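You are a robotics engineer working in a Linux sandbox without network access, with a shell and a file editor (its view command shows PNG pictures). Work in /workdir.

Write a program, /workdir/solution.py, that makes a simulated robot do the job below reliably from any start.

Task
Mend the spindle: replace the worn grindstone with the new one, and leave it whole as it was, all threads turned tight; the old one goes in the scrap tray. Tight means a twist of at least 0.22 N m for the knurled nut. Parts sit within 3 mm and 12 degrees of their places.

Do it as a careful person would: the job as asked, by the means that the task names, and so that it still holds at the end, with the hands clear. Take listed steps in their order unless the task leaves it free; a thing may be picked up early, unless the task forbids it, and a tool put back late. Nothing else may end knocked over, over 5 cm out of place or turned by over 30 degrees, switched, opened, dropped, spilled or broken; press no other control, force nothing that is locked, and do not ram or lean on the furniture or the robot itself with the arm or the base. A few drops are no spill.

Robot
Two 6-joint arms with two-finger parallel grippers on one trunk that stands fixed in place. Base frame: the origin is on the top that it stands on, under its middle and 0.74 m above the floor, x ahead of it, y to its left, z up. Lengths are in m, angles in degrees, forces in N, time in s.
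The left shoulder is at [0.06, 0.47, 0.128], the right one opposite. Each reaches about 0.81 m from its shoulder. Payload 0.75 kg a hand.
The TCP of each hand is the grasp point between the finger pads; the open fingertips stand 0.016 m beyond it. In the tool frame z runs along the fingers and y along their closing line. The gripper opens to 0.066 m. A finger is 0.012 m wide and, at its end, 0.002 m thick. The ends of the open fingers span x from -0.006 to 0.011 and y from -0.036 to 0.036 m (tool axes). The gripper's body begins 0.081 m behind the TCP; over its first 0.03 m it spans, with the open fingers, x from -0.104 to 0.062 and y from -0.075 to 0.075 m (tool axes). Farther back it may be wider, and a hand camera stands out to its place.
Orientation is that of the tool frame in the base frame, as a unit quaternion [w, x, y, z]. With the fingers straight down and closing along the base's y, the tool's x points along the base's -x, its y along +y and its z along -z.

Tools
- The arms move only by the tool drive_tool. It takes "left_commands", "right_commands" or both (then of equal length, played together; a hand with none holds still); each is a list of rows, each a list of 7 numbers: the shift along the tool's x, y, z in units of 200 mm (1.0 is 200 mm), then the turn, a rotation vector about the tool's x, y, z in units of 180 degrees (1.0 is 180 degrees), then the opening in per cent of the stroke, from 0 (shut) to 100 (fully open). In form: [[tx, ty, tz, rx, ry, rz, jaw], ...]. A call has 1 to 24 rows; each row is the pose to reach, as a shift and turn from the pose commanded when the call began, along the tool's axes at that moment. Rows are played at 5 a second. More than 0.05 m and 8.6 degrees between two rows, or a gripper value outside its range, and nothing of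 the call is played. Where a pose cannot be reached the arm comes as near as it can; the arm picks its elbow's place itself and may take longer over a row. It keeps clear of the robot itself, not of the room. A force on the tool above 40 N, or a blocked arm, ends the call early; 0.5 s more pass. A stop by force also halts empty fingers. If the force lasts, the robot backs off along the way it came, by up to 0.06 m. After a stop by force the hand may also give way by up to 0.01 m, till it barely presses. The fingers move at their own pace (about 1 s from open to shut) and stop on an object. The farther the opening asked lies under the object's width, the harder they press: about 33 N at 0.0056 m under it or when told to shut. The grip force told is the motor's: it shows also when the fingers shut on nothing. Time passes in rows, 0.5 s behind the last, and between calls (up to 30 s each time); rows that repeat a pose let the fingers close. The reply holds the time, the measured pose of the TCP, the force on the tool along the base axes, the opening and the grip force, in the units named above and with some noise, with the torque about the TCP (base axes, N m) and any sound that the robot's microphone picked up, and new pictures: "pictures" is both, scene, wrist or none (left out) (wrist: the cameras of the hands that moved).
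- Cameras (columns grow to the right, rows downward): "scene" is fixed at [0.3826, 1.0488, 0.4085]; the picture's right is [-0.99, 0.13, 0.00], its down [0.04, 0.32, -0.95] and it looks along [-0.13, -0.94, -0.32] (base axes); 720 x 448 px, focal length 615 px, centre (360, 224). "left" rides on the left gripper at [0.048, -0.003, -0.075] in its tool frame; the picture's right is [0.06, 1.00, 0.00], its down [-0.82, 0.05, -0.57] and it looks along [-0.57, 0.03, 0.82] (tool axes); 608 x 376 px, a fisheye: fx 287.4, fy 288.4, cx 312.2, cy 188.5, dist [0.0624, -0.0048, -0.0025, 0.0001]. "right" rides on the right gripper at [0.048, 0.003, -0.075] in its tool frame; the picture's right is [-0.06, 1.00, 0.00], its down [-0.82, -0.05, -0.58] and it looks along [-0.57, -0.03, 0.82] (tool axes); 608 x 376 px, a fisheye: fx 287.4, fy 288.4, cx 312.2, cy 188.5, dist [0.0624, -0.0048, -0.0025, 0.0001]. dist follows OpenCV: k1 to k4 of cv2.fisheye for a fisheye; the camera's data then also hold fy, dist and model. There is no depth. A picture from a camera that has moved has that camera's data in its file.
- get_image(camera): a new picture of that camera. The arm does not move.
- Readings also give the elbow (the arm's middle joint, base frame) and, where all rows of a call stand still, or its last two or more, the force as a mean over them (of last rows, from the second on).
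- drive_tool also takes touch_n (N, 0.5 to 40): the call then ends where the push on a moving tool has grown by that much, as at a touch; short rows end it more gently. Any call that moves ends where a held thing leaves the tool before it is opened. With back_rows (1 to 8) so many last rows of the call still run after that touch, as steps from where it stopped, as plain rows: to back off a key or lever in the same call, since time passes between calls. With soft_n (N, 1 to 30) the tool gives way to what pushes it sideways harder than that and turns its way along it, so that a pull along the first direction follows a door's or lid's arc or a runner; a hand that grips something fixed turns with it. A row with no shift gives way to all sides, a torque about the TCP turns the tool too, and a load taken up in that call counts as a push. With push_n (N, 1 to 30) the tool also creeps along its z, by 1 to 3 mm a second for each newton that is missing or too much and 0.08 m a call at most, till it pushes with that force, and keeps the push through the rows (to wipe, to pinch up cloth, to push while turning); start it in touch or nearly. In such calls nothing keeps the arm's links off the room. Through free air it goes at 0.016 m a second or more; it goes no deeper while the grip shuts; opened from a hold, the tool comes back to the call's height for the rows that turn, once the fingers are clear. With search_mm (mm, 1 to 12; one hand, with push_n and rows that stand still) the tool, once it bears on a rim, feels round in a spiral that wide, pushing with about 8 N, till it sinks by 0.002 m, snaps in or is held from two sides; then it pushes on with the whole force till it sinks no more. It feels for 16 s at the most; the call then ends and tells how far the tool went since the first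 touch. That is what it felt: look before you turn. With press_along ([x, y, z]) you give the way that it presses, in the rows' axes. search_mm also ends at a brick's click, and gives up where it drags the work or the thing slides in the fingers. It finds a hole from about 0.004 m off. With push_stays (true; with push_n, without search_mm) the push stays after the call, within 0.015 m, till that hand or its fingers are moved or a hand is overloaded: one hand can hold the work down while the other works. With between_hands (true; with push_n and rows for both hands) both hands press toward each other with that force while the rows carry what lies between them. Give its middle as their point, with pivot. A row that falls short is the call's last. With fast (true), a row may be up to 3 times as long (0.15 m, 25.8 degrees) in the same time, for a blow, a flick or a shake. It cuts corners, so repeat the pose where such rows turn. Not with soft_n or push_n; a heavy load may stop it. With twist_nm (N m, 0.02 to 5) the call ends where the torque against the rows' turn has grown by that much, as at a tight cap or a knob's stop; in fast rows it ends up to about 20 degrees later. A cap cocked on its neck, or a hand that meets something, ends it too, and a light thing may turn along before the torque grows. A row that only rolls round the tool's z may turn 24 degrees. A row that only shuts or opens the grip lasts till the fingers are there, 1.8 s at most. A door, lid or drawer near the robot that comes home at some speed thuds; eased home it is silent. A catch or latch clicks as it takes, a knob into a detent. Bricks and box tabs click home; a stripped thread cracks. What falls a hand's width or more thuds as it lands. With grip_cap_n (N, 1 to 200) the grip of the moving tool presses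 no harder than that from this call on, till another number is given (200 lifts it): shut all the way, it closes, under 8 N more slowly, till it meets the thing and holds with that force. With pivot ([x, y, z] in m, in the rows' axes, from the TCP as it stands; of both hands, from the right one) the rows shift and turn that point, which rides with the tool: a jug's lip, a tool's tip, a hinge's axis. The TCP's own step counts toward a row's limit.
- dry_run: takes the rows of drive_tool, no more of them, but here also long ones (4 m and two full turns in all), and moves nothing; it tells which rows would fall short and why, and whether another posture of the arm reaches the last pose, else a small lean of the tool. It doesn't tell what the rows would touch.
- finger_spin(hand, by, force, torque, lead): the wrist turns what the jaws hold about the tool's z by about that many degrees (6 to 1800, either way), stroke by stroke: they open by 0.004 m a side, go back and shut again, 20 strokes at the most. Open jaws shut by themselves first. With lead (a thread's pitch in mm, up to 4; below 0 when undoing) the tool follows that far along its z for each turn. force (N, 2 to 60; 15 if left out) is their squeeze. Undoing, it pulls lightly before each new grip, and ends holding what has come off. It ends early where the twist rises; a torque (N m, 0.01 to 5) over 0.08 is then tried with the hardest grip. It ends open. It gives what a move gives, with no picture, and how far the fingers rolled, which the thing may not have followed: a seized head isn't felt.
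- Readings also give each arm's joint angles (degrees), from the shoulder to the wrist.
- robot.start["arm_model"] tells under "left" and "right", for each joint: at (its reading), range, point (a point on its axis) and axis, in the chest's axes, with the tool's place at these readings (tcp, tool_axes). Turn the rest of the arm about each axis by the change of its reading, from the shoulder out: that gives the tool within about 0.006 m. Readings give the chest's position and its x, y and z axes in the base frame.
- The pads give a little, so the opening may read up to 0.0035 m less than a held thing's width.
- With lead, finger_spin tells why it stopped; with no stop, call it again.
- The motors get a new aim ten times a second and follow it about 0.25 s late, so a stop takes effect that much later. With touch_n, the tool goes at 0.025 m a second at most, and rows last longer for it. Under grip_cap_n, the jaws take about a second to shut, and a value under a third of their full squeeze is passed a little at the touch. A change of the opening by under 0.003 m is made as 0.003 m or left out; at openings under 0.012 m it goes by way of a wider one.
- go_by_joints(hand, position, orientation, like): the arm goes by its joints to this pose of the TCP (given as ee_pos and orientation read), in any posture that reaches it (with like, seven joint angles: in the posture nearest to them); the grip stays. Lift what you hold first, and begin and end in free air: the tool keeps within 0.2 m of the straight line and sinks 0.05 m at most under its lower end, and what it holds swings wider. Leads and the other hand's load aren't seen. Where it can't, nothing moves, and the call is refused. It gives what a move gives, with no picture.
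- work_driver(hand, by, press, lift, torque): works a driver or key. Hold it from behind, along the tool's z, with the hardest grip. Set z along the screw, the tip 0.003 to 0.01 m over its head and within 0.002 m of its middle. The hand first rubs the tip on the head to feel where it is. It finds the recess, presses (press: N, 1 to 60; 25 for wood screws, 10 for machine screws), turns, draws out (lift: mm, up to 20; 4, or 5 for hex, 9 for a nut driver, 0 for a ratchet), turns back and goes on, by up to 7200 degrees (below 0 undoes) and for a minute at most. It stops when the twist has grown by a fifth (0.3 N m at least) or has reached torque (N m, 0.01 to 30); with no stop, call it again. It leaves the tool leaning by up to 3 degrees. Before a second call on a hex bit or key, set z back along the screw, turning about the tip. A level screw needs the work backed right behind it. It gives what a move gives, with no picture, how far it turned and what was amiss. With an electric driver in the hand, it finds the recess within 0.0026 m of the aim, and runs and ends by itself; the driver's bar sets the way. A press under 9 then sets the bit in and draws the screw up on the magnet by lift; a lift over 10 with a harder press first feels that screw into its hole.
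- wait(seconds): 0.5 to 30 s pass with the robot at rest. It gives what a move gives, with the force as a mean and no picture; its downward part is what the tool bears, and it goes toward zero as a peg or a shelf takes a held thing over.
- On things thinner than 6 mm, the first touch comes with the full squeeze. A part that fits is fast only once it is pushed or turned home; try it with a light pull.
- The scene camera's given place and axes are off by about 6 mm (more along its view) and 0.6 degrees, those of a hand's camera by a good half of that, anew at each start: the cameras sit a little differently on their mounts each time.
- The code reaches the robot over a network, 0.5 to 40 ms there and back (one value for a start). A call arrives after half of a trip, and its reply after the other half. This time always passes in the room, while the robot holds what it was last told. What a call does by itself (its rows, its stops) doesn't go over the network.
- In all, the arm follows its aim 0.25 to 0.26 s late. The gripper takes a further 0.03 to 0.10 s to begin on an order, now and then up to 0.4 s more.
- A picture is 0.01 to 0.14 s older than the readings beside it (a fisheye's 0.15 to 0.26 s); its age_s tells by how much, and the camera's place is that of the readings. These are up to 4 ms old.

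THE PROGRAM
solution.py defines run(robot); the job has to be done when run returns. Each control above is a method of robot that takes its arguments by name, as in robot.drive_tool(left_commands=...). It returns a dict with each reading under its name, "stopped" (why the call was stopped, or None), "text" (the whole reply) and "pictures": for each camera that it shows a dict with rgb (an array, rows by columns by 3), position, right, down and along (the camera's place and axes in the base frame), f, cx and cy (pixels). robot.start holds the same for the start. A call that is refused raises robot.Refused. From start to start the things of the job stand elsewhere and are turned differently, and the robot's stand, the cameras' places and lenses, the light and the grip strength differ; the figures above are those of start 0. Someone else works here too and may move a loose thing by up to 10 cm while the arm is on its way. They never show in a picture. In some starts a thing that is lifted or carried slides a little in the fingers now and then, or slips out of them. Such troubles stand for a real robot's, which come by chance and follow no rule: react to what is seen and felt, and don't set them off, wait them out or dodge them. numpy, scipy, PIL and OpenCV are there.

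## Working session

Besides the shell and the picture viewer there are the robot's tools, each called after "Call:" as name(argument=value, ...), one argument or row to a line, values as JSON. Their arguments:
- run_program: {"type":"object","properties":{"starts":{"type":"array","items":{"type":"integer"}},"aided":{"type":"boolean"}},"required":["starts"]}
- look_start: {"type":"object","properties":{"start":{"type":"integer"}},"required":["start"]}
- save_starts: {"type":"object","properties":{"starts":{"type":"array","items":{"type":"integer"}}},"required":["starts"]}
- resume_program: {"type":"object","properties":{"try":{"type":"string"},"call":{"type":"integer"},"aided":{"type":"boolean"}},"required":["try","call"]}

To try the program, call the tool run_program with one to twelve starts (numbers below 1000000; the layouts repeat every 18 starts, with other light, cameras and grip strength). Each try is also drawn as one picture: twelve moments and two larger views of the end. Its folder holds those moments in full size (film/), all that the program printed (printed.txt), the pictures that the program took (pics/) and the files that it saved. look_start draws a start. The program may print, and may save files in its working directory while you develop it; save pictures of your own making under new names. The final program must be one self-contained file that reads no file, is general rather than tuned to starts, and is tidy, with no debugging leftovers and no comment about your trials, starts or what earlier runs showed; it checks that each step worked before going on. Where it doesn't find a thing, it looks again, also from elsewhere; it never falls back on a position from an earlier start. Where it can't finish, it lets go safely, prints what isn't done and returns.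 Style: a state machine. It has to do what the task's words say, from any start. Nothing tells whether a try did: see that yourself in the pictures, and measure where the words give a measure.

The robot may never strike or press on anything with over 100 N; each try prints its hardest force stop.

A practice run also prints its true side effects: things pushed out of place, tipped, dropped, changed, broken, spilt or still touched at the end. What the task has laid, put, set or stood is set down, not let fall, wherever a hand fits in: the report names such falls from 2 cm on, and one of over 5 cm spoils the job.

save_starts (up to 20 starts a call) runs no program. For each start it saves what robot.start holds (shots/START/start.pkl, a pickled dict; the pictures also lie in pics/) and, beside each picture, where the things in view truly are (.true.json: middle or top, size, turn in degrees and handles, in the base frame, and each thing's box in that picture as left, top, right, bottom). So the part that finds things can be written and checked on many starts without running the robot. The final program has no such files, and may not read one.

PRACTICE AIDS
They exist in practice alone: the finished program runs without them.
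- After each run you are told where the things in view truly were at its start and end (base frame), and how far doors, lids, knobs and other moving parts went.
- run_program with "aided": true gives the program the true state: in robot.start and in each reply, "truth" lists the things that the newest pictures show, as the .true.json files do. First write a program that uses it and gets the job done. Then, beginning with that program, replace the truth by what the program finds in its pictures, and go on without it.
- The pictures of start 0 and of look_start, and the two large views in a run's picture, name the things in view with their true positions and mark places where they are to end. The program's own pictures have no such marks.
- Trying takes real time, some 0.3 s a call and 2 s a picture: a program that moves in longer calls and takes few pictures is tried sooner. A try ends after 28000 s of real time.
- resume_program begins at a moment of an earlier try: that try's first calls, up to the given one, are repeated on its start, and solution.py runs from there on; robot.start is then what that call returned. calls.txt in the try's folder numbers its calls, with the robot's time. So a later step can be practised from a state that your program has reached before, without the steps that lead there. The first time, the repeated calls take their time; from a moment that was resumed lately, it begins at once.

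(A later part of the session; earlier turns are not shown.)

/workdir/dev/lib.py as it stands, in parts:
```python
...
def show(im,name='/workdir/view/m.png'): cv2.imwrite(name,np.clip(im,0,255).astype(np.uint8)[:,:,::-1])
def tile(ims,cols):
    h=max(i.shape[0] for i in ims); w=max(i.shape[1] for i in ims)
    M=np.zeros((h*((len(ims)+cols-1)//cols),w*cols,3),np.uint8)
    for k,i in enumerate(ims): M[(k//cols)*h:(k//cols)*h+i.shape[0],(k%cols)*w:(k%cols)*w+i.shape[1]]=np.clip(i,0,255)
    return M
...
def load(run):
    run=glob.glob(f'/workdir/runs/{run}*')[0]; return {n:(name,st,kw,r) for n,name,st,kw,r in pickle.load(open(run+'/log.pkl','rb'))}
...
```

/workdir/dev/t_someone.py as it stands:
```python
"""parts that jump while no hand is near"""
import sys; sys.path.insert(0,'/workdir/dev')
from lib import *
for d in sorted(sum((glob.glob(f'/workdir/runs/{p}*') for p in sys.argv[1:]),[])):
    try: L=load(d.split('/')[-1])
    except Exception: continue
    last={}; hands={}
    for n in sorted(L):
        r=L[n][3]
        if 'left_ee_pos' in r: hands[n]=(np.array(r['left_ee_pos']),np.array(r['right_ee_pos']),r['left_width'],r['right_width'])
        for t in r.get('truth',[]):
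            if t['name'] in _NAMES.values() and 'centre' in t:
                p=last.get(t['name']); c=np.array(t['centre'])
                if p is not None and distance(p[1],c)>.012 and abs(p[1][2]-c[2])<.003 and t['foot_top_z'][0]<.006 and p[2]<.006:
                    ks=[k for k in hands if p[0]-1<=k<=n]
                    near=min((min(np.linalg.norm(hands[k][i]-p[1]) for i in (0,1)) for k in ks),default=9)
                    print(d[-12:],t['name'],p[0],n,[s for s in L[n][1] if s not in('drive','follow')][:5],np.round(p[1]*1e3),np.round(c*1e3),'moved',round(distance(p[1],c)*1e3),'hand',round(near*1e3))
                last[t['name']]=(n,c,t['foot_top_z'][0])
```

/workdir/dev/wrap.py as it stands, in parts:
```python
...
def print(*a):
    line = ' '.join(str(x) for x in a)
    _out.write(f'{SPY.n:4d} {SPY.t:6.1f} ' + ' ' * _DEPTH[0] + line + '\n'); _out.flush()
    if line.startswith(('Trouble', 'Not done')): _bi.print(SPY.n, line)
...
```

```bash
cd /workdir && sed -i 's/^from lib import \*/from lib import *\nfrom lib import _NAMES/' dev/t_someone.py && python3 dev/t_someone.py 043 046 047 048 | cut -c1-220
```

```text
043_start173 new grindstone 270 271 ['travel', 'go', 'take_hold', 'take', 'bring'] [119. -17.  13.] [ 88. -72.  13.] moved 63 hand 68
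046_start188 new grindstone 235 236 ['travel', 'go', 'take_hold', 'take', 'bring'] [92. 74. 13.] [ 58. 114.  13.] moved 52 hand 73
046_start188 new grindstone 237 238 ['travel', 'go', 'take_hold', 'take', 'bring'] [ 55. 118.  13.] [ 39. 137.  13.] moved 25 hand 110
046_start189 wheel guard 530 531 ['travel', 'go', 'look_at', 'face_guard', 'take'] [340.  98.  68.] [433.  88.  68.] moved 94 hand 180
046_start192 clamp flange 282 283 ['steer', 'settle', 'take_hold', 'take', 'bring'] [235. -42.   7.] [173. -96.   7.] moved 82 hand 46
046_start193 wheel guard 507 508 ['travel', 'go', 'take_hold', 'take', 'bring'] [ 202. -220.   68.] [ 152. -160.   68.] moved 78 hand 130
046_start197 knurled nut 450 451 ['travel', 'go', 'take_hold', 'take', 'bring'] [ 353. -210.    7.] [ 411. -225.    7.] moved 60 hand 74
047_start209 wheel guard 616 617 ['travel', 'go', 'take_hold', 'take', 'bring'] [122. 278.  68.] [186. 333.  68.] moved 84 hand 123
048_start217 wheel guard 265 266 ['travel', 'go', 'take_hold', 'take', 'bring'] [357. 182.  68.] [336. 127.  68.] moved 59 hand 182
048_start221 wheel guard 258 259 ['travel', 'go', 'take_hold', 'take', 'bring'] [423. 201.  68.] [379. 268.  68.] moved 80 hand 225
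048_start221 wheel guard 323 324 ['travel', 'go', 'fit_on', 'bring', 'put_on'] [300. 294.  37.] [338. 244.  37.] moved 63 hand 150
048_start224 knurled nut 353 354 ['travel', 'go', 'take_hold', 'take', 'bring'] [357. 249.   7.] [410. 249.   7.] moved 53 hand 68
048_start228 wheel guard 590 591 ['travel', 'go', 'take_hold', 'take', 'bring'] [240. 358.  68.] [160. 370.  68.] moved 81 hand 125
```

```bash
cd /workdir && ls runs/048_start221/film | head -20; python3 - <<'E'
import sys; sys.path.insert(0,'/workdir/dev')
from lib import *
ims=[]
for r in ('048_start221','048_start217','047_start201','047_start202','047_start211','047_start215'):
    fs=sorted(glob.glob(f'/workdir/runs/{r}/film/*'))
    im=cv2.imread(fs[5])[:,:,::-1]; print(im.shape); ims.append(im)
show(tile(ims,2))
st=pickle.load(open('/workdir/runs/048_start221/start.pkl','rb')); print({k:v for k,v in st['pictures']['scene'].items() if k!='rgb'})
E
```

```text
00_0s.png
01_45s.png
02_94s.png
03_117s.png
04_165s.png
05_209s.png
06_296s.png
07_364s.png
08_516s.png
09_637s.png
10_829s.png
11_898s.png
(400, 640, 3)
(400, 640, 3)
(400, 640, 3)
(400, 640, 3)
(400, 640, 3)
(400, 640, 3)
{'position': array([-0.523 ,  0.015 ,  0.7757]), 'right': array([ 0.0255, -0.9997,  0.    ]), 'down': array([-0.6217, -0.0158, -0.7831]), 'along': array([ 0.7829,  0.0199, -0.6219]), 'f': 517.7, 'cx': 360.0, 'cy': 224.0, 'age_s': 0.048}
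```

View /workdir/view/m.png

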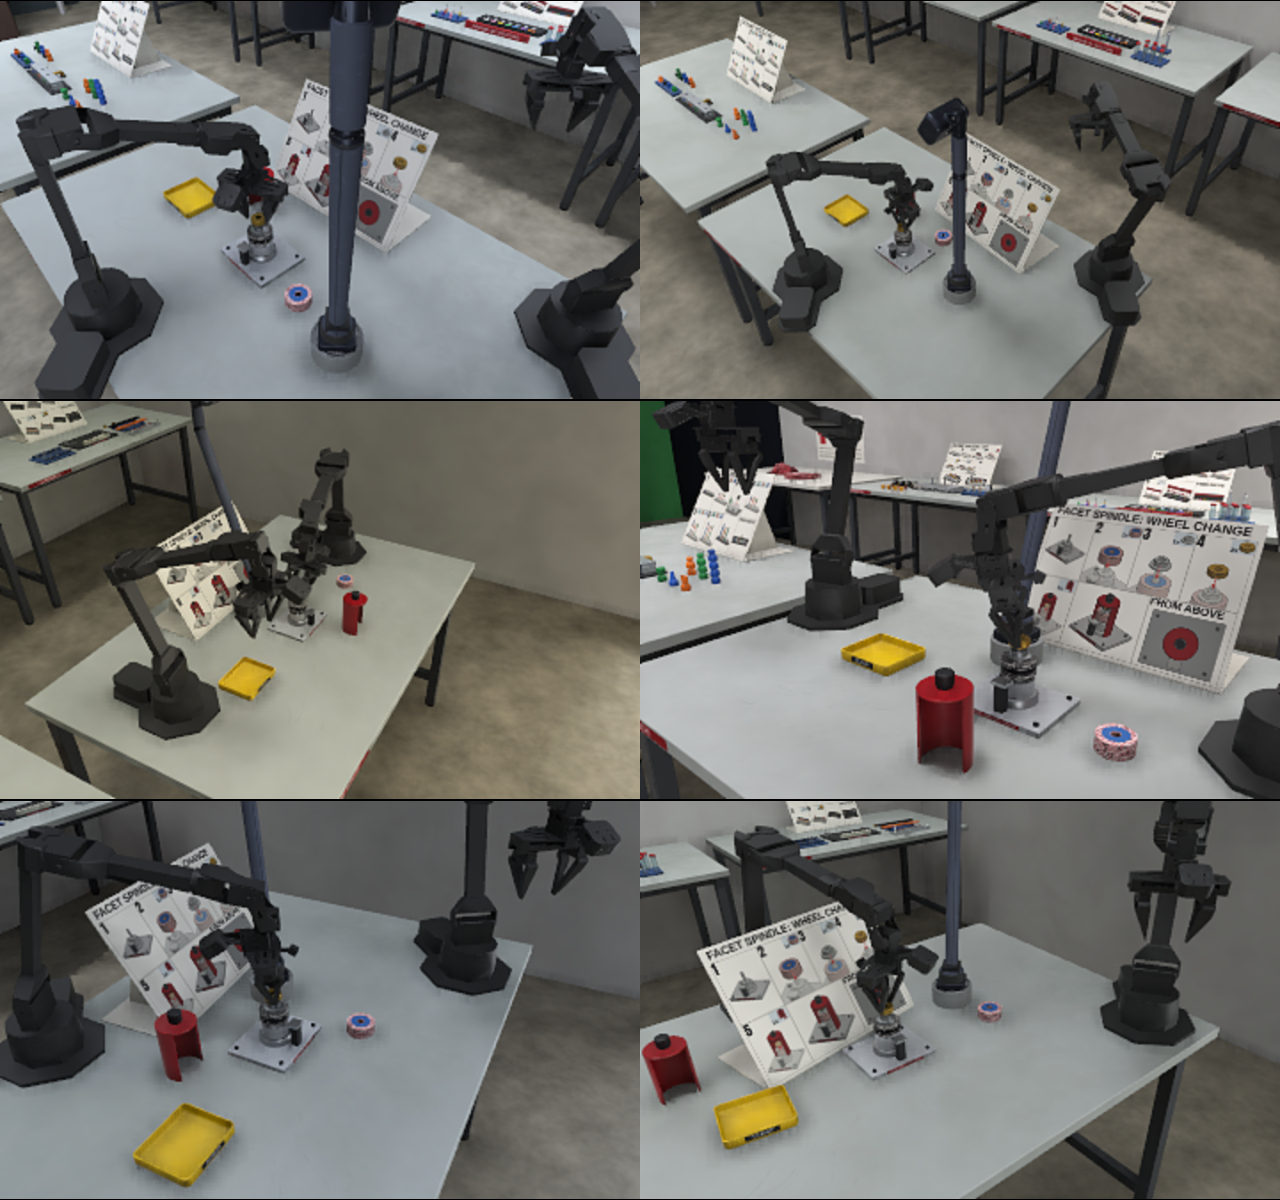

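```bash
cd /workdir; wc -l dev/src/*; cat dev/src/f_job.py
```

```text
   157 dev/src/a_geometry.py
   186 dev/src/b_photo.py
   503 dev/src/c_things.py
   277 dev/src/d_arm.py
   217 dev/src/e_room.py
   769 dev/src/f_job.py
  2109 total


# ---------------------------------------------------------------------------------------- job

PITCH = 0.00175
THREAD_LENGTH = 0.01            # how far above its seat the nut leaves the thread
TIGHT, FIRM = 0.3, 0.35         # N m as read: what is enough, and what is aimed for
SNAP_FORCE = 35.0               # the hardest press on the guard, N
SETBACKS = 6                    # so often a state may fail
ROUNDS = 6                      # so often a part may be taken up within one step
SURVEY = (([0.38, 0.37, 0.32], -15, 0), ([0.27, 0.25, 0.32], -20, 0), ([0.2, 0.2, 0.36], 35, 30),
          ([0.15, 0.2, 0.32], -15, 18), ([0.2, 0.3, 0.32], -70, 12))    # left TCP, yaw and lean
SIGHTS = np.array([[-0.04, 0, 0.18], [-0.055, 0, 0.24], [-0.065, 0, 0.28]])     # in the tool frame
AROUND = np.r_[np.zeros((1, 3)), circle(1, 0, 5)[:, :3]]    # a point, and five about it
SIGHTS_PAST_LOAD = np.array([[-0.01, side * 0.15, z] for side in (-1, 1) for z in (0.17, 0.22)])


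class State(Enum):
    SURVEY = 'find the spindle, the tray and the new stone'
    GAUGE = 'measure where they stand'
    GUARD_OFF = 'take off the guard'
    NUT_OFF = 'unscrew the nut'
    FLANGE_OFF = 'take off the flange'
    WORN_OUT = 'put the worn stone in the scrap tray'
    NEW_IN = 'fit the new stone'
    FLANGE_ON = 'fit the flange'
    NUT_ON = 'start the nut on its thread'
    NUT_DOWN = 'run the nut down'
    NUT_TIGHT = 'tighten the nut'
    GUARD_ON = 'fit the guard'
    CHECK = 'check that all is in place'
    DONE = 'done'


def cheapest(costs):
    """Index of the least of an array of costs."""
    if not np.isfinite(costs).any():
        raise Setback('no pose within reach is clear of the things around')
    return np.unravel_index(np.argmin(costs), np.shape(costs))


class Job:
    """The state machine.  Each state is a method, which may name a state to go back to."""

    def __init__(self, robot):
        self.troubles = (Setback, robot.Refused, ValueError, cv2.error)     # a fit may break down
        self.arms = [Arm(robot, 'left'), Arm(robot, 'right')]
        self.parts = spindle_parts()
        self.worn, self.flange, self.nut, self.guard, self.new = self.parts
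        self.room = Room(self.arms, self.parts)
        self.worker = self.arms[0]      # the arm that is nearer to the spindle
        self.gauged = []                # the arms whose joint offsets have been learnt
        self.views = []                 # (arm, photo) of the survey
        self.stroke = (0, 0)            # the yaws between which the hand turns the nut
        self.nut_lean = 0
        self.twist = 0                  # the most that the seated nut has taken
        self.setbacks = dict.fromkeys(State, 0)
        self.state = State.SURVEY

    def run(self):
        order = list(State)
        while self.state is not State.DONE and self.setbacks[self.state] < SETBACKS:
            state = self.state
            try:
                self.state = getattr(self, state.name.lower())() or order[order.index(state) + 1]
            except self.troubles as trouble:
                print(f'Trouble while trying to {state.value}: {trouble}')
                self.attempt(self.recover)
            self.setbacks[state] += order.index(self.state) <= order.index(state)
        if self.state is not State.DONE:
            print('Not done:', '; '.join(s.value for s in order[order.index(self.state):-1]))
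        self.leave()

    def attempt(self, action, *arguments):
        try:
            action(*arguments)
        except self.troubles as trouble:
            print(f'Trouble: {trouble}')

    def recover(self):
        """Note what has been dropped, and free the hands that carry nothing."""
        for arm in self.arms:
            if arm.load:
                arm.set_fingers(0)
                if not arm.grips(arm.load):
                    part, arm.load = arm.load, None
                    part.place, part.tumble = 'lost', None
                    part.foot = arm.load_pose()[:3, 3] * [1, 1, 0]
            if not arm.load and arm.opening < FULL_OPENING:
                arm.set_fingers(FULL_OPENING)

    def leave(self):
        """Set down whatever is held, and take both hands out of the way."""
        self.attempt(self.recover)
        for arm in self.arms:
            if arm.load:
                self.attempt(self.park, arm, 'table')
            if arm.load:
                self.attempt(arm.lower, raised(arm.pose(), -arm.load_pose()[2, 3] - 0.01))
                self.attempt(self.let_go, arm, 'table')
        for arm in self.arms:
            self.attempt(self.retire, arm)

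    # ------------------------------------------------------------------------------- states

    def survey(self):
        self.views = []
        shift = 0.02 * (self.setbacks[State.SURVEY] + self.setbacks[State.GAUGE])
        for arm in self.arms:
            pictures = []
            for (x, y, z), yaw, lean in SURVEY:
                point = [x + shift, (y + shift * np.sin(130 * shift)) * arm.sign, z]
                self.go(arm, hand_pose(point, (yaw + 300 * shift) * arm.sign, lean))
                pictures.append(arm.picture())
            arm.fit_mount(pictures)
            self.views += [(arm, arm.photo_of(picture)) for picture in pictures]
        for part, height in ((self.guard, PLATE_TOP), (self.new, 0)):
            guesses = [guess for _, photo in self.views for guess in part_guesses(
                photo, part, photo.pose[:3, 3] * [1, 1, 0] + [0.05, 0, height], 0.4, 1)]
            scores, feet = [score for score, _ in guesses], [pose[:3, 3] for _, pose in guesses]
            if max(scores, default=0) < 0.2:
                raise Setback(f'the {part.name} was not seen')
            support = [np.dot(scores, distance(feet, foot) < 0.04) for foot in feet]
            part.foot = feet[np.argmax(np.add(support, scores))]
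        self.new.place = 'table'
        self.place_tray([photo for _, photo in self.views], [0.3, 0], 0.55)

    def gauge(self):
        room, guard = self.room, self.guard
        self.worker = min(self.arms, key=lambda arm: distance(arm.shoulder, guard.foot))
        helper = next(arm for arm in self.arms if arm is not self.worker)
        calibration, looks = Calibration(self.arms, guard), []
        for arm, slant in ((helper, 25), (self.worker, 30), (self.worker, 12)):
            point, side = guard.foot + 0.05 * UP, 70 * self.setbacks[State.GAUGE] + arm.sign * 110
            if arm is helper and self.look_costs(arm, point, slant, side)[1].min() > 5:
                continue
            photo = self.look_at(arm, point, slant, side)
            if calibration.learn(arm, photo, guard.foot):
                guard.foot = calibration.spindle()[:3, 3] + PLATE_TOP * UP
                looks = looks or [v for v in self.views if calibration.learn(*v, guard.foot)]
                looks.append((arm, photo))
            elif arm is self.worker:
                print('The spindle does not show clearly')
                return State.SURVEY if self.setbacks[State.GAUGE] % 2 else State.GAUGE
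        self.gauged = list(calibration.last_joints)
        axis, yaw = calibration.spindle()[:3, 3], heading(calibration.spindle()[:3, 0])
        fits = sum(guard_fit(arm.place_photo(photo), guard, axis + PLATE_TOP * UP, [yaw, yaw + 180])
                   for arm, photo in looks)
        guard.yaw = wrapped(yaw + 180 * np.argmax(fits))
        room.spindle = upright(axis, guard.yaw)
        for part in room.stack():
            part.foot = room.seat(part)
        photos = [arm.place_photo(photo) for arm, photo in self.views + looks[-1:]
                  if arm in self.gauged]
        self.place_tray(photos, room.tray[:2, 3], 0.09)
        known = [block.hull(0.012) for block in room.blocks()]
        room.place_leaflet(find_leaflet(photos, axis, known))
        points = grid(np.arange(0, 0.6, 0.005), span(0.5, 0.005))
        bare = blur(bare_table(photos, axis, points), 4) > 0.96
        room.spots = points[::4, ::4][bare[::4, ::4]]
        self.choose_stroke()

    def guard_off(self):
        self.take_off(self.guard)

    def nut_off(self):
        nut = self.nut
        self.seek_lost()
        if nut.place == 'spindle':
            self.unscrew()
        self.take_off(nut)

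    def flange_off(self):
        self.take_off(self.flange)

    def worn_out(self):
        if self.worn.place != 'tray':
            self.let_go(self.bring(self.worn, 'tray'), 'tray')
        self.check_tray()

    def new_in(self):
        self.put_on(self.new)

    def flange_on(self):
        self.put_on(self.flange)

    def nut_on(self):
        arm, nut = self.worker, self.nut
        self.seek_lost()
        if nut.place == 'spindle':
            self.grip_nut(self.stroke[1])
        else:
            self.bring(nut, 'spindle')
            nut.foot = arm.load_pose()[:3, 3]
        self.roll_nut(max(self.stroke[0] - self.stroke[1], -200), twist_nm=0.2)
        if arm.comes_up(10):
            arm.load, nut.place = nut, 'hand'
            arm.move(0.02, pace=0.01)
            raise Setback('the nut has not caught the thread')
        arm.load, nut.place = None, 'spindle'

    def nut_down(self):
        for _ in range(self.most_strokes()):
            near_seat = self.nut_rise() < 0.0015 + PITCH * (self.stroke[1] - self.stroke[0]) / 360
            pace = ROW_TURN if near_seat else self.nut_pace()
            if self.turn_nut(*self.stroke[::-1], turn=pace, twist_nm=0.2):
                if self.nut_rise() < 0.003:
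                    return State.NUT_TIGHT
                break
        print('The nut does not come to its seat, and is taken off for a new start')
        self.unscrew()
        return State.NUT_ON

    def nut_tight(self):
        arm, nut, tries = self.worker, self.nut, self.setbacks[State.NUT_TIGHT]
        self.grip_nut(self.stroke[1] - 10 * tries)      # the pads hold better on some knurls
        twist = arm.wring(FIRM)
        arm.set_fingers(nut.opening)
        self.twist = max(self.twist, twist) if twist > SNUG else 0
        if not self.twist:
            return State.NUT_DOWN
        if self.twist < (FIRM if tries < SETBACKS - 2 else TIGHT):
            raise Setback(f'the nut took only {self.twist:.2f} N m')
        arm.move(nut.bite + 0.025, pace=0.012)

    def guard_on(self):
        self.put_on(self.guard)

    def check(self):
        guard, spindle = self.guard, self.room.spindle
        self.face_guard()
        turned = abs(wrapped(guard.yaw - heading(spindle[:3, 0])))
        if distance(guard.foot, spindle[:3, 3]) > 0.006 or turned > 9 or guard.tumbled:
            print('The guard does not sit in its place')
            self.take(guard, 'spindle')
            return State.GUARD_ON

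    # ------------------------------------------------------------------------------ looking

    def go(self, arm, pose):
        for other in self.arms:
            if other is not arm:
                self.retire(other)
        self.room.travel(arm, pose)

    def retire(self, arm):
        if np.linalg.norm((arm.pose() - arm.rest_pose)[:3, 3]) > 0.07:
            self.room.travel(arm, arm.rest_pose)

    def look_costs(self, arm, point, slant=0, side=None):
        """Tool poses that show a point, best from `slant` degrees toward the heading `side`."""
        sights = SIGHTS_PAST_LOAD if arm.load else SIGHTS
        poses = hand_pose(point, YAWS, np.c_[np.arange(-30, 41, 10)], sights[:, None, None])
        eye = (poses @ arm.mount)[..., :3, 3] - point
        askew = np.degrees(np.arctan2(distance(eye, [0, 0]), eye[..., 2])) - slant
        costs = self.room.cost(arm, poses) + (askew / 20) ** 2 + 2 * np.linalg.norm(eye, axis=-1)
        costs += angle_between(poses, arm.pose()) / 200
        sight = point + np.multiply.outer(np.linspace(0.15, 0.7, 6), eye)
        costs += 2 * (self.room.gaps(sight).min(axis=0) < 0.01)
        if side is not None:
            costs += (wrapped(heading(eye) - side) / 50) ** 2
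        return poses, costs

    def viewer(self, point):
        """The arm that best sees a point."""
        return min(self.arms, key=lambda arm: self.look_costs(arm, point)[1].min()
                   + distance(arm.pose()[:3, 3], point))

    def look_at(self, arm, point, slant=0, side=None):
        """Take a photo of a point, with the given arm or else with the one that sees it best."""
        arm = arm or self.viewer(point)
        if not arm.load and arm.opening < FULL_OPENING:
            arm.set_fingers(FULL_OPENING)
        poses, costs = self.look_costs(arm, point, slant, side)
        self.go(arm, poses[cheapest(costs)])
        return self.check_hold(arm, arm.load) if arm.load else arm.photo()

    def spot(self, photo, part, near, reach):
        """Look for a part in a photo, and note where it stands.  Returns whether it is there."""
        others = [other.foot for other in self.parts
                  if other is not part and other.place in ('table', 'tray')]
        for score, pose in part_guesses(photo, part, near, reach):
            if score > part.faintest and all(distance(pose[:3, 3], foot) > 0.02 for foot in others):
                pose, quality = fit_part(photo, part, pose, spread(0.1, [0.002, 0.002, 0.003]))
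                if quality > 0.52:
                    part.foot = pose[:3, 3]
                    return True
        return False

    def track(self, photo, part):
        """Measure anew where a part is that cannot be far off.  Returns whether it is there."""
        if part.tumbled:
            cov = spread([1.5, 1.5, 0.1], 0.004)
            pose, quality, _ = fit_lying([photo], part, part.pose, cov, search=20)
            if quality > 0.42:
                part.tumble, part.foot = pose, pose[:3, 3]
            return quality > 0.42
        pose, quality = fit_part(photo, part, part.pose, spread(0.1, 0.002), search=12)
        if quality > 0.3:
            part.foot = pose[:3, 3]
        return quality > 0.3

    def seek_lost(self):
        for part in self.parts:
            if part.place == 'lost':
                self.seek(part)

    def seek(self, part):
        """Find a part that is not where it was: look there, then farther and farther around."""
        last, seat = part.middle * [1, 1, 0], self.room.seat(part)
        if distance(last, seat) < 0.09 and (part.colour or not part.tried):
            part.place = 'spindle'
            part.put(upright(seat + THREAD_LENGTH * UP * (part is self.nut), part.yaw))
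            if self.track(self.look_at(self.worker, part.foot + part.height * UP, 15), part):
                return
        part.place, examined = 'lost', []
        rings = [circle(r, 0, count)[:, :3] for r, count in ((0, 1), (0.15, 5), (0.3, 9))]
        for point in last + np.vstack(rings):
            if min(self.look_costs(arm, point)[1].min() for arm in self.arms) > 12:
< truncated lines 328-459 >
...n + 1)], axis=0) + 20 / n
                   for n in steps]
        length, lean, yaw = cheapest(np.array(strokes))
        self.stroke, self.nut_lean = (YAWS[yaw], YAWS[yaw] + 10 * steps[length]), LEANS[lean]

    def choose_grip(self, part, goal):
        """The arm, the opening and the tool pose with which to take a part."""
        arms, uses = ([self.worker], 2) if part.place == 'spindle' else (self.arms, 1)
        openings = [FULL_OPENING, part.tight_opening] if part.tumbled else [part.opening]
        hands = list(product(arms, openings))
        if not part.tumbled:
            grips = part.grip(part.foot, YAWS, np.c_[LEANS])
            costs = [np.minimum(self.onward_costs(arm, part, goal), part.relay_cost)
                     + uses * self.grip_costs(arm, part, part.foot) for arm in arms]
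        else:
            grips = part.tumbled_grips()
            costs = [self.room.righting_cost(arm, part, grips, opening) for arm, opening in hands]
        failed = sum(angle_between(grips, grip) < 25 for grip in part.tried)
        hand, lean, yaw = cheapest(np.array(costs) + 1.5 * failed ** 2)
        return *hands[hand], grips[lean, yaw]

    def spot_costs(self, part):
        """How ill each spot of bare table suits a part, for what stands near it."""
        room, spots = self.room, self.room.spots
        gaps = room.gaps(spots) - part.radius
        costs = np.where(gaps > 0.012, 100 * np.maximum(0.025 - gaps, 0), np.inf)
        costs += 4 * distance(spots, room.spindle[:3, 3])
        costs += 20 * (np.linalg.norm(spots - part.foot, axis=1) < 0.04)
        for other in self.parts:
            if other is not part and other.place != 'lost':
                wanted = 0.18 if self.guard in (part, other) else 0.1
                costs += 15 * np.maximum(wanted - distance(spots, other.foot), 0)
        wanted = 0.1 + 0.7 * part.height
        return costs + 15 * np.maximum(wanted - distance(spots, room.tray[:3, 3]), 0)

    def retaking_cost(self, part, spot, onward, limit):
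        """The cost of taking a part on from a spot or just beside it, as far as `limit`."""
        worst = 0
        for shift in 0.006 * AROUND:
            if worst < limit:
                cost = min((self.grip_costs(arm, part, spot + shift).min(axis=1) + later).min()
                           for arm, later in onward.items() if np.isfinite(later).any())
                worst = np.clip(cost, worst, worst + 10) if shift.any() else cost
        return worst

    def choose_spot(self, arm, goal):
        """The pose in which to park the load, so that it can be taken on to its goal."""
        room, part = self.room, arm.load
        onward = {each: self.onward_costs(each, part, goal).min(axis=1) for each in self.arms}
        stance, costs = upright(np.zeros(3), part.yaw), self.spot_costs(part)
        if part.tumbled:
            stances, stance_costs = releases(part, arm.hold)
            stance = stances[cheapest(stance_costs)]
        least, best, unavoidable = np.inf, None, min(map(min, onward.values())) + 1
        for k in np.argsort(costs):
            if costs[k] + unavoidable >= least:
                break
            poses = upright(room.spots[k], YAWS) @ stance
            tools = poses @ inverse(arm.hold)
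            here = room.handling_cost(arm, part, tools, room.spots[k]) + costs[k]
            here += angle_between(tools, arm.pose()) / 300
            if here.min() < least:
                here += self.retaking_cost(part, room.spots[k], onward, least - here.min())
            if here.min() < least:
                least, best = here.min(), poses[np.argmin(here)]
        if best is None:
            raise Setback(f'there is no place to set the {part.name} down')
        return best

    # ----------------------------------------------------------------------------- handling

    def take_off(self, part):
        """Lift a part off the spindle and leave it standing on the table."""
        for _ in range(ROUNDS):
            self.seek_lost()
            aside = distance(part.foot, self.room.seat(part)) > 0.08 + part.radius
            if part.place == 'table' and aside and not part.tumbled:
                return
            self.park(self.take(part, 'table'), 'spindle')
        raise Setback(f'the {part.name} does not stay standing')

    def put_on(self, part):
        """Fit a part to the spindle, and see that it has stayed there."""
        self.seek_lost()
        if part.place != 'spindle' or part is self.guard:
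            arm = self.bring(part, 'spindle')
            self.let_go(arm, 'spindle')
            if self.track(arm.photo(), part):
                return
        self.seek(part)
        if part.place != 'spindle':
            raise Setback(f'the {part.name} has not stayed on the spindle')

    def take(self, part, goal):
        """Get a part into a hand, wherever it is.  Returns the arm that has it."""
        for _ in range(ROUNDS):
            if part.place == 'hand':
                return next(arm for arm in self.arms if arm.load is part)
            self.seek_lost()
            if part is self.guard and part.home is not None:
                self.face_guard()
            try:
                arm, opening, grip = self.choose_grip(part, goal)
            except Setback:
                if part is self.guard or distance(part.middle, self.guard.middle) > 0.2:
                    part.place = 'lost'     # it is to be looked at anew
                    raise
                self.park(self.take(self.guard, 'table'), 'spindle')
                continue
            part.tried += (grip,)
            if self.take_hold(arm, part, grip, opening):
                self.note_home(arm, self.new if part is self.worn else part)
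                rise = CLEAR_HEIGHT - part.foot[2] if part.place == 'spindle' else 0.03
                arm.load, part.place, part.tried = part, 'hand', ()
                arm.move(rise + part.height * part.tumbled, pace=0.012)
                if part.tumbled:
                    self.check_hold(arm, part)
        raise Setback(f'the {part.name} keeps getting away')

    def note_home(self, arm, part):
        """Remember where the thing in the hand sits, as the place that a part is to go to."""
        if part.home is None:
            part.home, part.stance = arm.load_pose(), arm.pose()

    def take_hold(self, arm, part, grip, opening):
        """Close the fingers on a part.  Returns False if it turns out to lie elsewhere."""
        lying = part.tumbled
        if part is not self.guard and not lying:
            part.yaw = heading(-grip[:3, 0])
        start, in_part = part.foot, inverse(part.pose) @ grip
        if lying:
            arm.set_fingers(FULL_OPENING)
        self.go(arm, part.approach(grip))
        for reach in (0.12, 0.03, 0.03, 0.03):
            before, photo = part.foot, arm.photo()
            loose = part.place != 'spindle' and not lying
            if not (loose and self.spot(photo, part, before, reach) or self.track(photo, part)):
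                part.place = 'lost'
            grip = part.pose @ in_part
            if (part.place == 'lost' or distance(part.foot, start) > 0.025
                    or arm.leeway(arm.joints_for(grip)) < 0.5):
                return False
            if reach < 0.1 and distance(part.foot, before) < 0.0015:
                break
            arm.opening = opening
            arm.settle(part.over(grip))
        if not any(not arm.lower(grip, push) or arm.height() - grip[2, 3] < 0.0025
                   for push in (5, 7)):
            raise Setback(f'the fingers do not get round the {part.name}')
        arm.set_fingers(0)
        if not arm.grips(part):
            part.place = 'lost'
            return False
        arm.hold = inverse(arm.pose()) @ part.pose
        self.check_hold(arm, part)
        return True

    def bring(self, part, goal):
        """Carry a part till it bears on its goal.  Returns the arm, which still holds it."""
        for _ in range(ROUNDS):
            arm = self.take(part, goal)
            if not part.tumbled:
                if self.fit_on(arm) if goal == 'spindle' else self.lay_in_tray(arm):
                    return arm
                part.relays += 1
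            self.park(arm, goal)
            if part.relays > 1:
                part.place = 'lost'
        raise Setback(f'no hand gets the {part.name} to the {goal}')

    def fit_on(self, arm):
        """Lower the load onto the spindle.  Returns False if it needs another grip for that."""
        part = arm.load
        turns = [0] if part is self.guard else np.arange(-180, 180, 3)
        homes = part.home @ upright(np.zeros(3), turns)
        costs = self.fitting_costs(arm, part, homes @ inverse(arm.hold))
        if costs.min() > part.relay_cost + 1:
            return False
        home = homes[cheapest(costs)]
        for shift in 0.0018 * AROUND:
            self.go(arm, raised(home, CLEAR_HEIGHT - part.seat) @ inverse(arm.hold))
            self.check_hold(arm, part)
            if self.slide_on(arm, upright(shift) @ home @ inverse(arm.hold)):
                return True
            arm.move(CLEAR_HEIGHT - arm.load_pose()[2, 3], pace=0.012)
        return False

    def slide_on(self, arm, seated):
        """Take the load down the shaft to the tool pose `seated`.  Returns if it got there."""
        part = arm.load
        arm.settle(raised(seated, SHAFT_TOP - part.seat + (0.008 if part is self.guard else 0.005)))
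        end = raised(seated, THREAD_LENGTH if part is self.nut else 0)
        for push in (5, 7, 7, 7):
            if not arm.lower(raised(end, -0.012), push):
                return False
            if arm.height() - end[2, 3] < 0.004:
                return part is not self.guard or arm.press(end, SNAP_FORCE) or not arm.comes_up(10)
            if push > 5:
                if part is self.guard or not arm.feel_for_hole():
                    return False
                end[:2, 3] = arm.pose()[:2, 3]
        return False

    def lay_in_tray(self, arm):
        """Lower the load into the tray.  Returns False if it needs another grip for that."""
        room = self.room
        for _ in range(5):
            foot = room.tray[:3, 3] + TRAY_FLOOR * UP
            poses = upright(foot, YAWS)
            costs = room.handling_cost(arm, arm.load, poses @ inverse(arm.hold), foot)
            if costs.min() > arm.load.relay_cost + 1:
                return False
            pose = poses[cheapest(costs)]
            seen, share = find_tray(self.hover(arm, pose), foot, 0.12)
            if share < 0.25:
                self.place_tray([self.look_at(arm, foot)], foot, 0.2)
            elif distance(seen[:3, 3], foot) > 0.012:
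                room.tray = seen
            else:
                self.set_down(arm, pose)
                return True
        raise Setback('the tray is not under the hand')

    def park(self, arm, goal):
        part = arm.load
        for _ in range(3):
            pose, hold = self.choose_spot(arm, goal), arm.hold
            self.hover(arm, pose)
            if angle_between(hold, arm.hold) < 8:
                break
        self.set_down(arm, pose)
        if part is self.flange and part.topple < tilt_of(pose) < 120:
            arm.drag(-pose[:3, 2])
        self.let_go(arm, 'table')

    def hover(self, arm, pose):
        """Bring the load just over a pose.  Returns a photo from there."""
        self.go(arm, raised(pose, 0.028) @ inverse(arm.hold))
        return self.check_hold(arm, arm.load)

    def set_down(self, arm, pose):
        """Lower the load till it stands."""
        standing = pose @ inverse(arm.hold)
        if not any(arm.lower(raised(standing, -0.018), push)
                   and arm.height() - standing[2, 3] < 0.011 for push in (5, 7)):
            arm.load.foot = pose[:3, 3]
            raise Setback(f'the {arm.load.name} does not come to stand')

    def let_go(self, arm, place):
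        part, place = arm.load, 'lost' if arm.load.tumbled else place
        part.put(arm.load_pose())
        arm.set_fingers(min(max(part.opening, arm.read('width') + 0.01), FULL_OPENING))
        arm.load, part.place, part.tumble = None, place, None
        arm.move(part.bite + 0.025, pace=0.012)

    # ------------------------------------------------------------------------------ the nut

    def most_strokes(self):
        return int(1.6 * 360 * THREAD_LENGTH / PITCH / (self.stroke[1] - self.stroke[0]))

    def nut_pace(self):
        return max(ROW_TURN, 18 - abs(self.nut_lean))

    def hand_yaw(self):
        middle = np.mean(self.stroke)
        return middle + wrapped(heading(-self.worker.pose()[:3, 0]) - middle)

    def nut_rise(self):
        return self.nut.foot[2] - self.nut.home[2, 3]

    def grip_nut(self, yaw):
        """Bring the open fingers round the nut at a yaw, centre them and close them."""
        arm, nut = self.worker, self.nut
        around = nut.grip(nut.foot, self.hand_yaw(), self.nut_lean)
        if np.linalg.norm((arm.pose() - around)[:3, 3]) > 0.008:
            found = self.take_hold(arm, nut, nut.grip(nut.foot, yaw, self.nut_lean), nut.opening)
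        else:
            arm.set_fingers(nut.opening)
            arm.move(0, yaw - self.hand_yaw(), nut.foot, turn=self.nut_pace(), rest=1)
            found = self.track(arm.photo(), nut)
            grip = nut.grip(nut.foot, yaw, self.nut_lean)
            for _ in range(3):
                if np.linalg.norm((arm.pose() - grip)[:3, 3]) > 0.0014:
                    arm.steer(grip)
            arm.set_fingers(0)
            arm.hold = inverse(arm.pose()) @ upright(nut.foot, yaw)
        if not found or not arm.grips(nut):
            nut.place = 'spindle'
            raise Setback('the fingers have not closed on the nut')

    def roll_nut(self, degrees, **options):
        """Turn the gripped nut along its thread.  Returns whether the twist ended the turn."""
        arm, start = self.worker, self.hand_yaw()
        options.setdefault('turn', self.nut_pace())
        stopped = arm.move(PITCH * degrees / 360, degrees, self.nut.foot, **options)
        self.nut.foot = self.nut.foot + PITCH * (self.hand_yaw() - start) / 360 * UP
        return stopped

    def turn_nut(self, start, end, **options):
        self.grip_nut(start)
        return self.roll_nut(end - start, **options)

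    def unscrew(self):
        """Turn the nut till it comes off, and lift it."""
        arm, nut = self.worker, self.nut
        if nut.home is None:
            self.grip_nut(self.stroke[1])
            self.note_home(arm, nut)
        for _ in range(self.most_strokes()):
            self.turn_nut(*self.stroke)
            if self.nut_rise() > 0.7 * THREAD_LENGTH and arm.comes_up(12):
                arm.load, nut.place = nut, 'hand'
                arm.move(0.02, pace=0.01)
                return
        raise Setback('the nut does not come off')


def run(robot):
    Job(robot).run()
```

```bash
cd /workdir; sed -n 322,462p dev/src/f_job.py
```

```text
            for pose, quality, _ in find_lying([photo], part, point, 0.2)[:12]:
                middle = apply(pose, [part.height / 2 * UP])[0]
                if quality > 0.5 and all(distance(middle, other) > 0.02 for other in examined):
                    examined.append(middle)
                    if self.examine(part, middle):
                        return
        part.foot, part.tumble, part.tried = last, None, ()
        raise Setback(f'the {part.name} is not to be seen')

    def without_others(self, photo, part):
        """Mask the parts in a photo that might be taken for the one that is sought."""
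        for other in self.parts:
            if other is not part and other.place not in ('hand', 'lost') and part.flat:
                mask_part(photo, other, other.pose)
        return photo

    def examine(self, part, point):
        """Learn from two sides how a part lies near a point.  Returns whether it is there."""
        axis = self.room.spindle[:3, 3]
        arm, side = self.viewer(point), heading(point - axis)
        if self.look_costs(arm, point)[1].min() > 12:
            return False
        photos = [self.without_others(self.look_at(arm, point, 28, side + turn), part)
                  for turn in (-60, 60)]
        levels = (0, part.seat) if distance(point, axis) < 0.07 else (0,)
        fits = [fit for z in levels for fit in find_lying(photos, part, np.r_[point[:2], z], 0.05)]
        if not fits:
            return False
        pose, quality, proof = max(fits, key=lambda fit: fit[2])
        leaflet = self.room.leaflet     # its drawings are like the parts, the tray like the nut
        doubtful = part is self.nut or (leaflet and leaflet.gap(*pose[:3, 3]) < 0.01)
        in_stand = min(block.gap(*pose[:3, 3]) for block in self.room.stand) < 0.005
        if quality < (0.73 if doubtful else 0.58) or proof < 50 or in_stand:
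            return False
        part.put(max(pose, part.grounded(pose), key=lambda each: each[2, 3]))
        threaded = not part.tumbled and distance(part.foot, axis) < 0.012
        part.place = 'spindle' if threaded else 'table'
        return True

    def place_tray(self, photos, near, reach):
        pose, share = max((find_tray(photo, near, reach) for photo in photos), key=lambda f: f[1])
        if share < 0.5:
            raise Setback('the tray was not seen')
        self.room.tray = pose

    def face_guard(self):
        """Look at the guard's open side, to learn where it stands and how it is turned."""
        guard, yaws, clearest = self.guard, np.arange(-180, 180), 0
        for turn in (50, -50, 130, -130, 0):
            if guard.tumbled or clearest > 4:
                break
            photo = self.look_at(None, guard.foot + 0.05 * UP, 32, guard.yaw - 90 + turn)
            if not self.spot(photo, guard, guard.foot, 0.12):
                self.seek(guard)
                clearest = 0
                continue
            fits = guard_fit(photo, guard, guard.foot, yaws)
            best = np.argmax(fits)
            clarity = fits[best] - fits[abs(wrapped(yaws - yaws[best])) > 15].max()
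            if clarity > max(clearest, 1.5):
                clearest, guard.yaw = clarity, yaws[best]
        if not (guard.tumbled or clearest):
            raise Setback('the open side of the guard does not show')

    def check_hold(self, arm, part):
        """Measure how a part sits between the fingers.  Returns the photo, the part masked."""
        photo, pose, quality = arm.photo(), arm.load_pose(), 1
        if part.tumbled:
            swings = tipped(np.zeros(3), 0, [0] if part.flat else span(72, 8))
            fits = [fit_lying([photo], part, guess, spread([3, 3, 0.1], 0.003))
                    for guess in arm.pose() @ swings @ arm.hold]
            seen, clarity, _ = max(fits, key=lambda fit: fit[2])
            pose = seen if clarity > 0.55 else pose
        else:
            slides = [fit_part(photo, part, raised(pose, -slide), spread(0.1, 0.003), search=14)
                      for slide in (0, 0.006, 0.012)]
            pose, quality = slides[np.argmax([fit[1] - 0.03 * k for k, fit in enumerate(slides)])]
            seen, better = fit_part(photo, part, pose, spread([4, 4, 0.1], 0.003), search=8)
            glaring = better > quality + 0.1 and angle_between(seen, pose) > 8
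            if glaring or (part in (self.guard, self.new) and better > quality - 0.03):
                pose, quality = seen, better
        if quality < 0.3 or not arm.grips(part):
            raise Setback(f'the {part.name} does not sit well in the hand')
        arm.hold = inverse(arm.pose()) @ pose
        mask_part(photo, part, pose)
        return photo

    def check_tray(self):
        """See that the worn stone lies in the tray."""
        room, worn = self.room, self.worn
        photo = self.look_at(None, worn.foot)
        if not self.spot(photo, worn, worn.foot, 0.12):
            self.seek(worn)
            photo = self.look_at(None, worn.foot)
        mask_part(photo, worn, worn.pose)
        self.place_tray([photo], room.tray[:2, 3], 0.15)
        inside = abs(inverse(room.tray) @ worn.pose)[:2, 3] < TRAY_HALF - worn.radius + 0.008
        worn.place = 'tray' if inside.all() and not worn.tumbled else 'table'
        if worn.place != 'tray':
            raise Setback('the worn stone does not lie in the tray')

    # ----------------------------------------------------------------------------- planning

    def grip_costs(self, arm, part, foot):
        """The cost of each grip on a part at a place, indexed [lean, yaw]."""
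        return self.room.handling_cost(arm, part, part.grip(foot, YAWS, np.c_[LEANS]), foot)

    def fitting_costs(self, arm, part, poses):
        """The cost of tool poses for fitting a part.

        The arm's errors cancel where it goes on from the stance in which its seat was seen."""
        costs = self.room.handling_cost(arm, part, poses, self.room.seat(part))
        possible = np.isfinite(costs) & (arm is self.worker)
        return np.where(possible, (angle_between(poses, part.stance) / 4.5) ** 2, np.inf)

    def onward_costs(self, arm, part, goal):
        """For each grip on a part as it stands, the cost of reaching its goal with that grip."""
        costs = np.zeros((len(LEANS), len(YAWS)))
        if goal == 'tray':
            costs = self.grip_costs(arm, part, self.room.tray[:3, 3] + TRAY_FLOOR * UP)
        elif goal == 'spindle':
            turn = heading(part.home[:3, 0]) - part.yaw if part is self.guard else 0
            poses = part.grip(self.room.seat(part), YAWS + turn, np.c_[LEANS])
            costs = self.fitting_costs(arm, part, poses)
        return costs if part is self.guard else np.tile(costs.min(axis=1)[:, None], len(YAWS))

    def choose_stroke(self):
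        """Decide at which lean, and between which yaws, the hand is to turn the nut."""
        costs, steps = self.grip_costs(self.worker, self.nut, self.nut.foot), np.arange(5, 29)
        strokes = [np.mean([np.roll(costs, -k, axis=1) for k in range(n + 1)], axis=0) + 20 / n
                   for n in steps]
        length, lean, yaw = cheapest(np.array(strokes))
        self.stroke, self.nut_lean = (YAWS[yaw], YAWS[yaw] + 10 * steps[length]), LEANS[lean]

    def choose_grip(self, part, goal):
        """The arm, the opening and the tool pose with which to take a part."""
        arms, uses = ([self.worker], 2) if part.place == 'spindle' else (self.arms, 1)
        openings = [FULL_OPENING, part.tight_opening] if part.tumbled else [part.opening]
        hands = list(product(arms, openings))
        if not part.tumbled:
            grips = part.grip(part.foot, YAWS, np.c_[LEANS])
```

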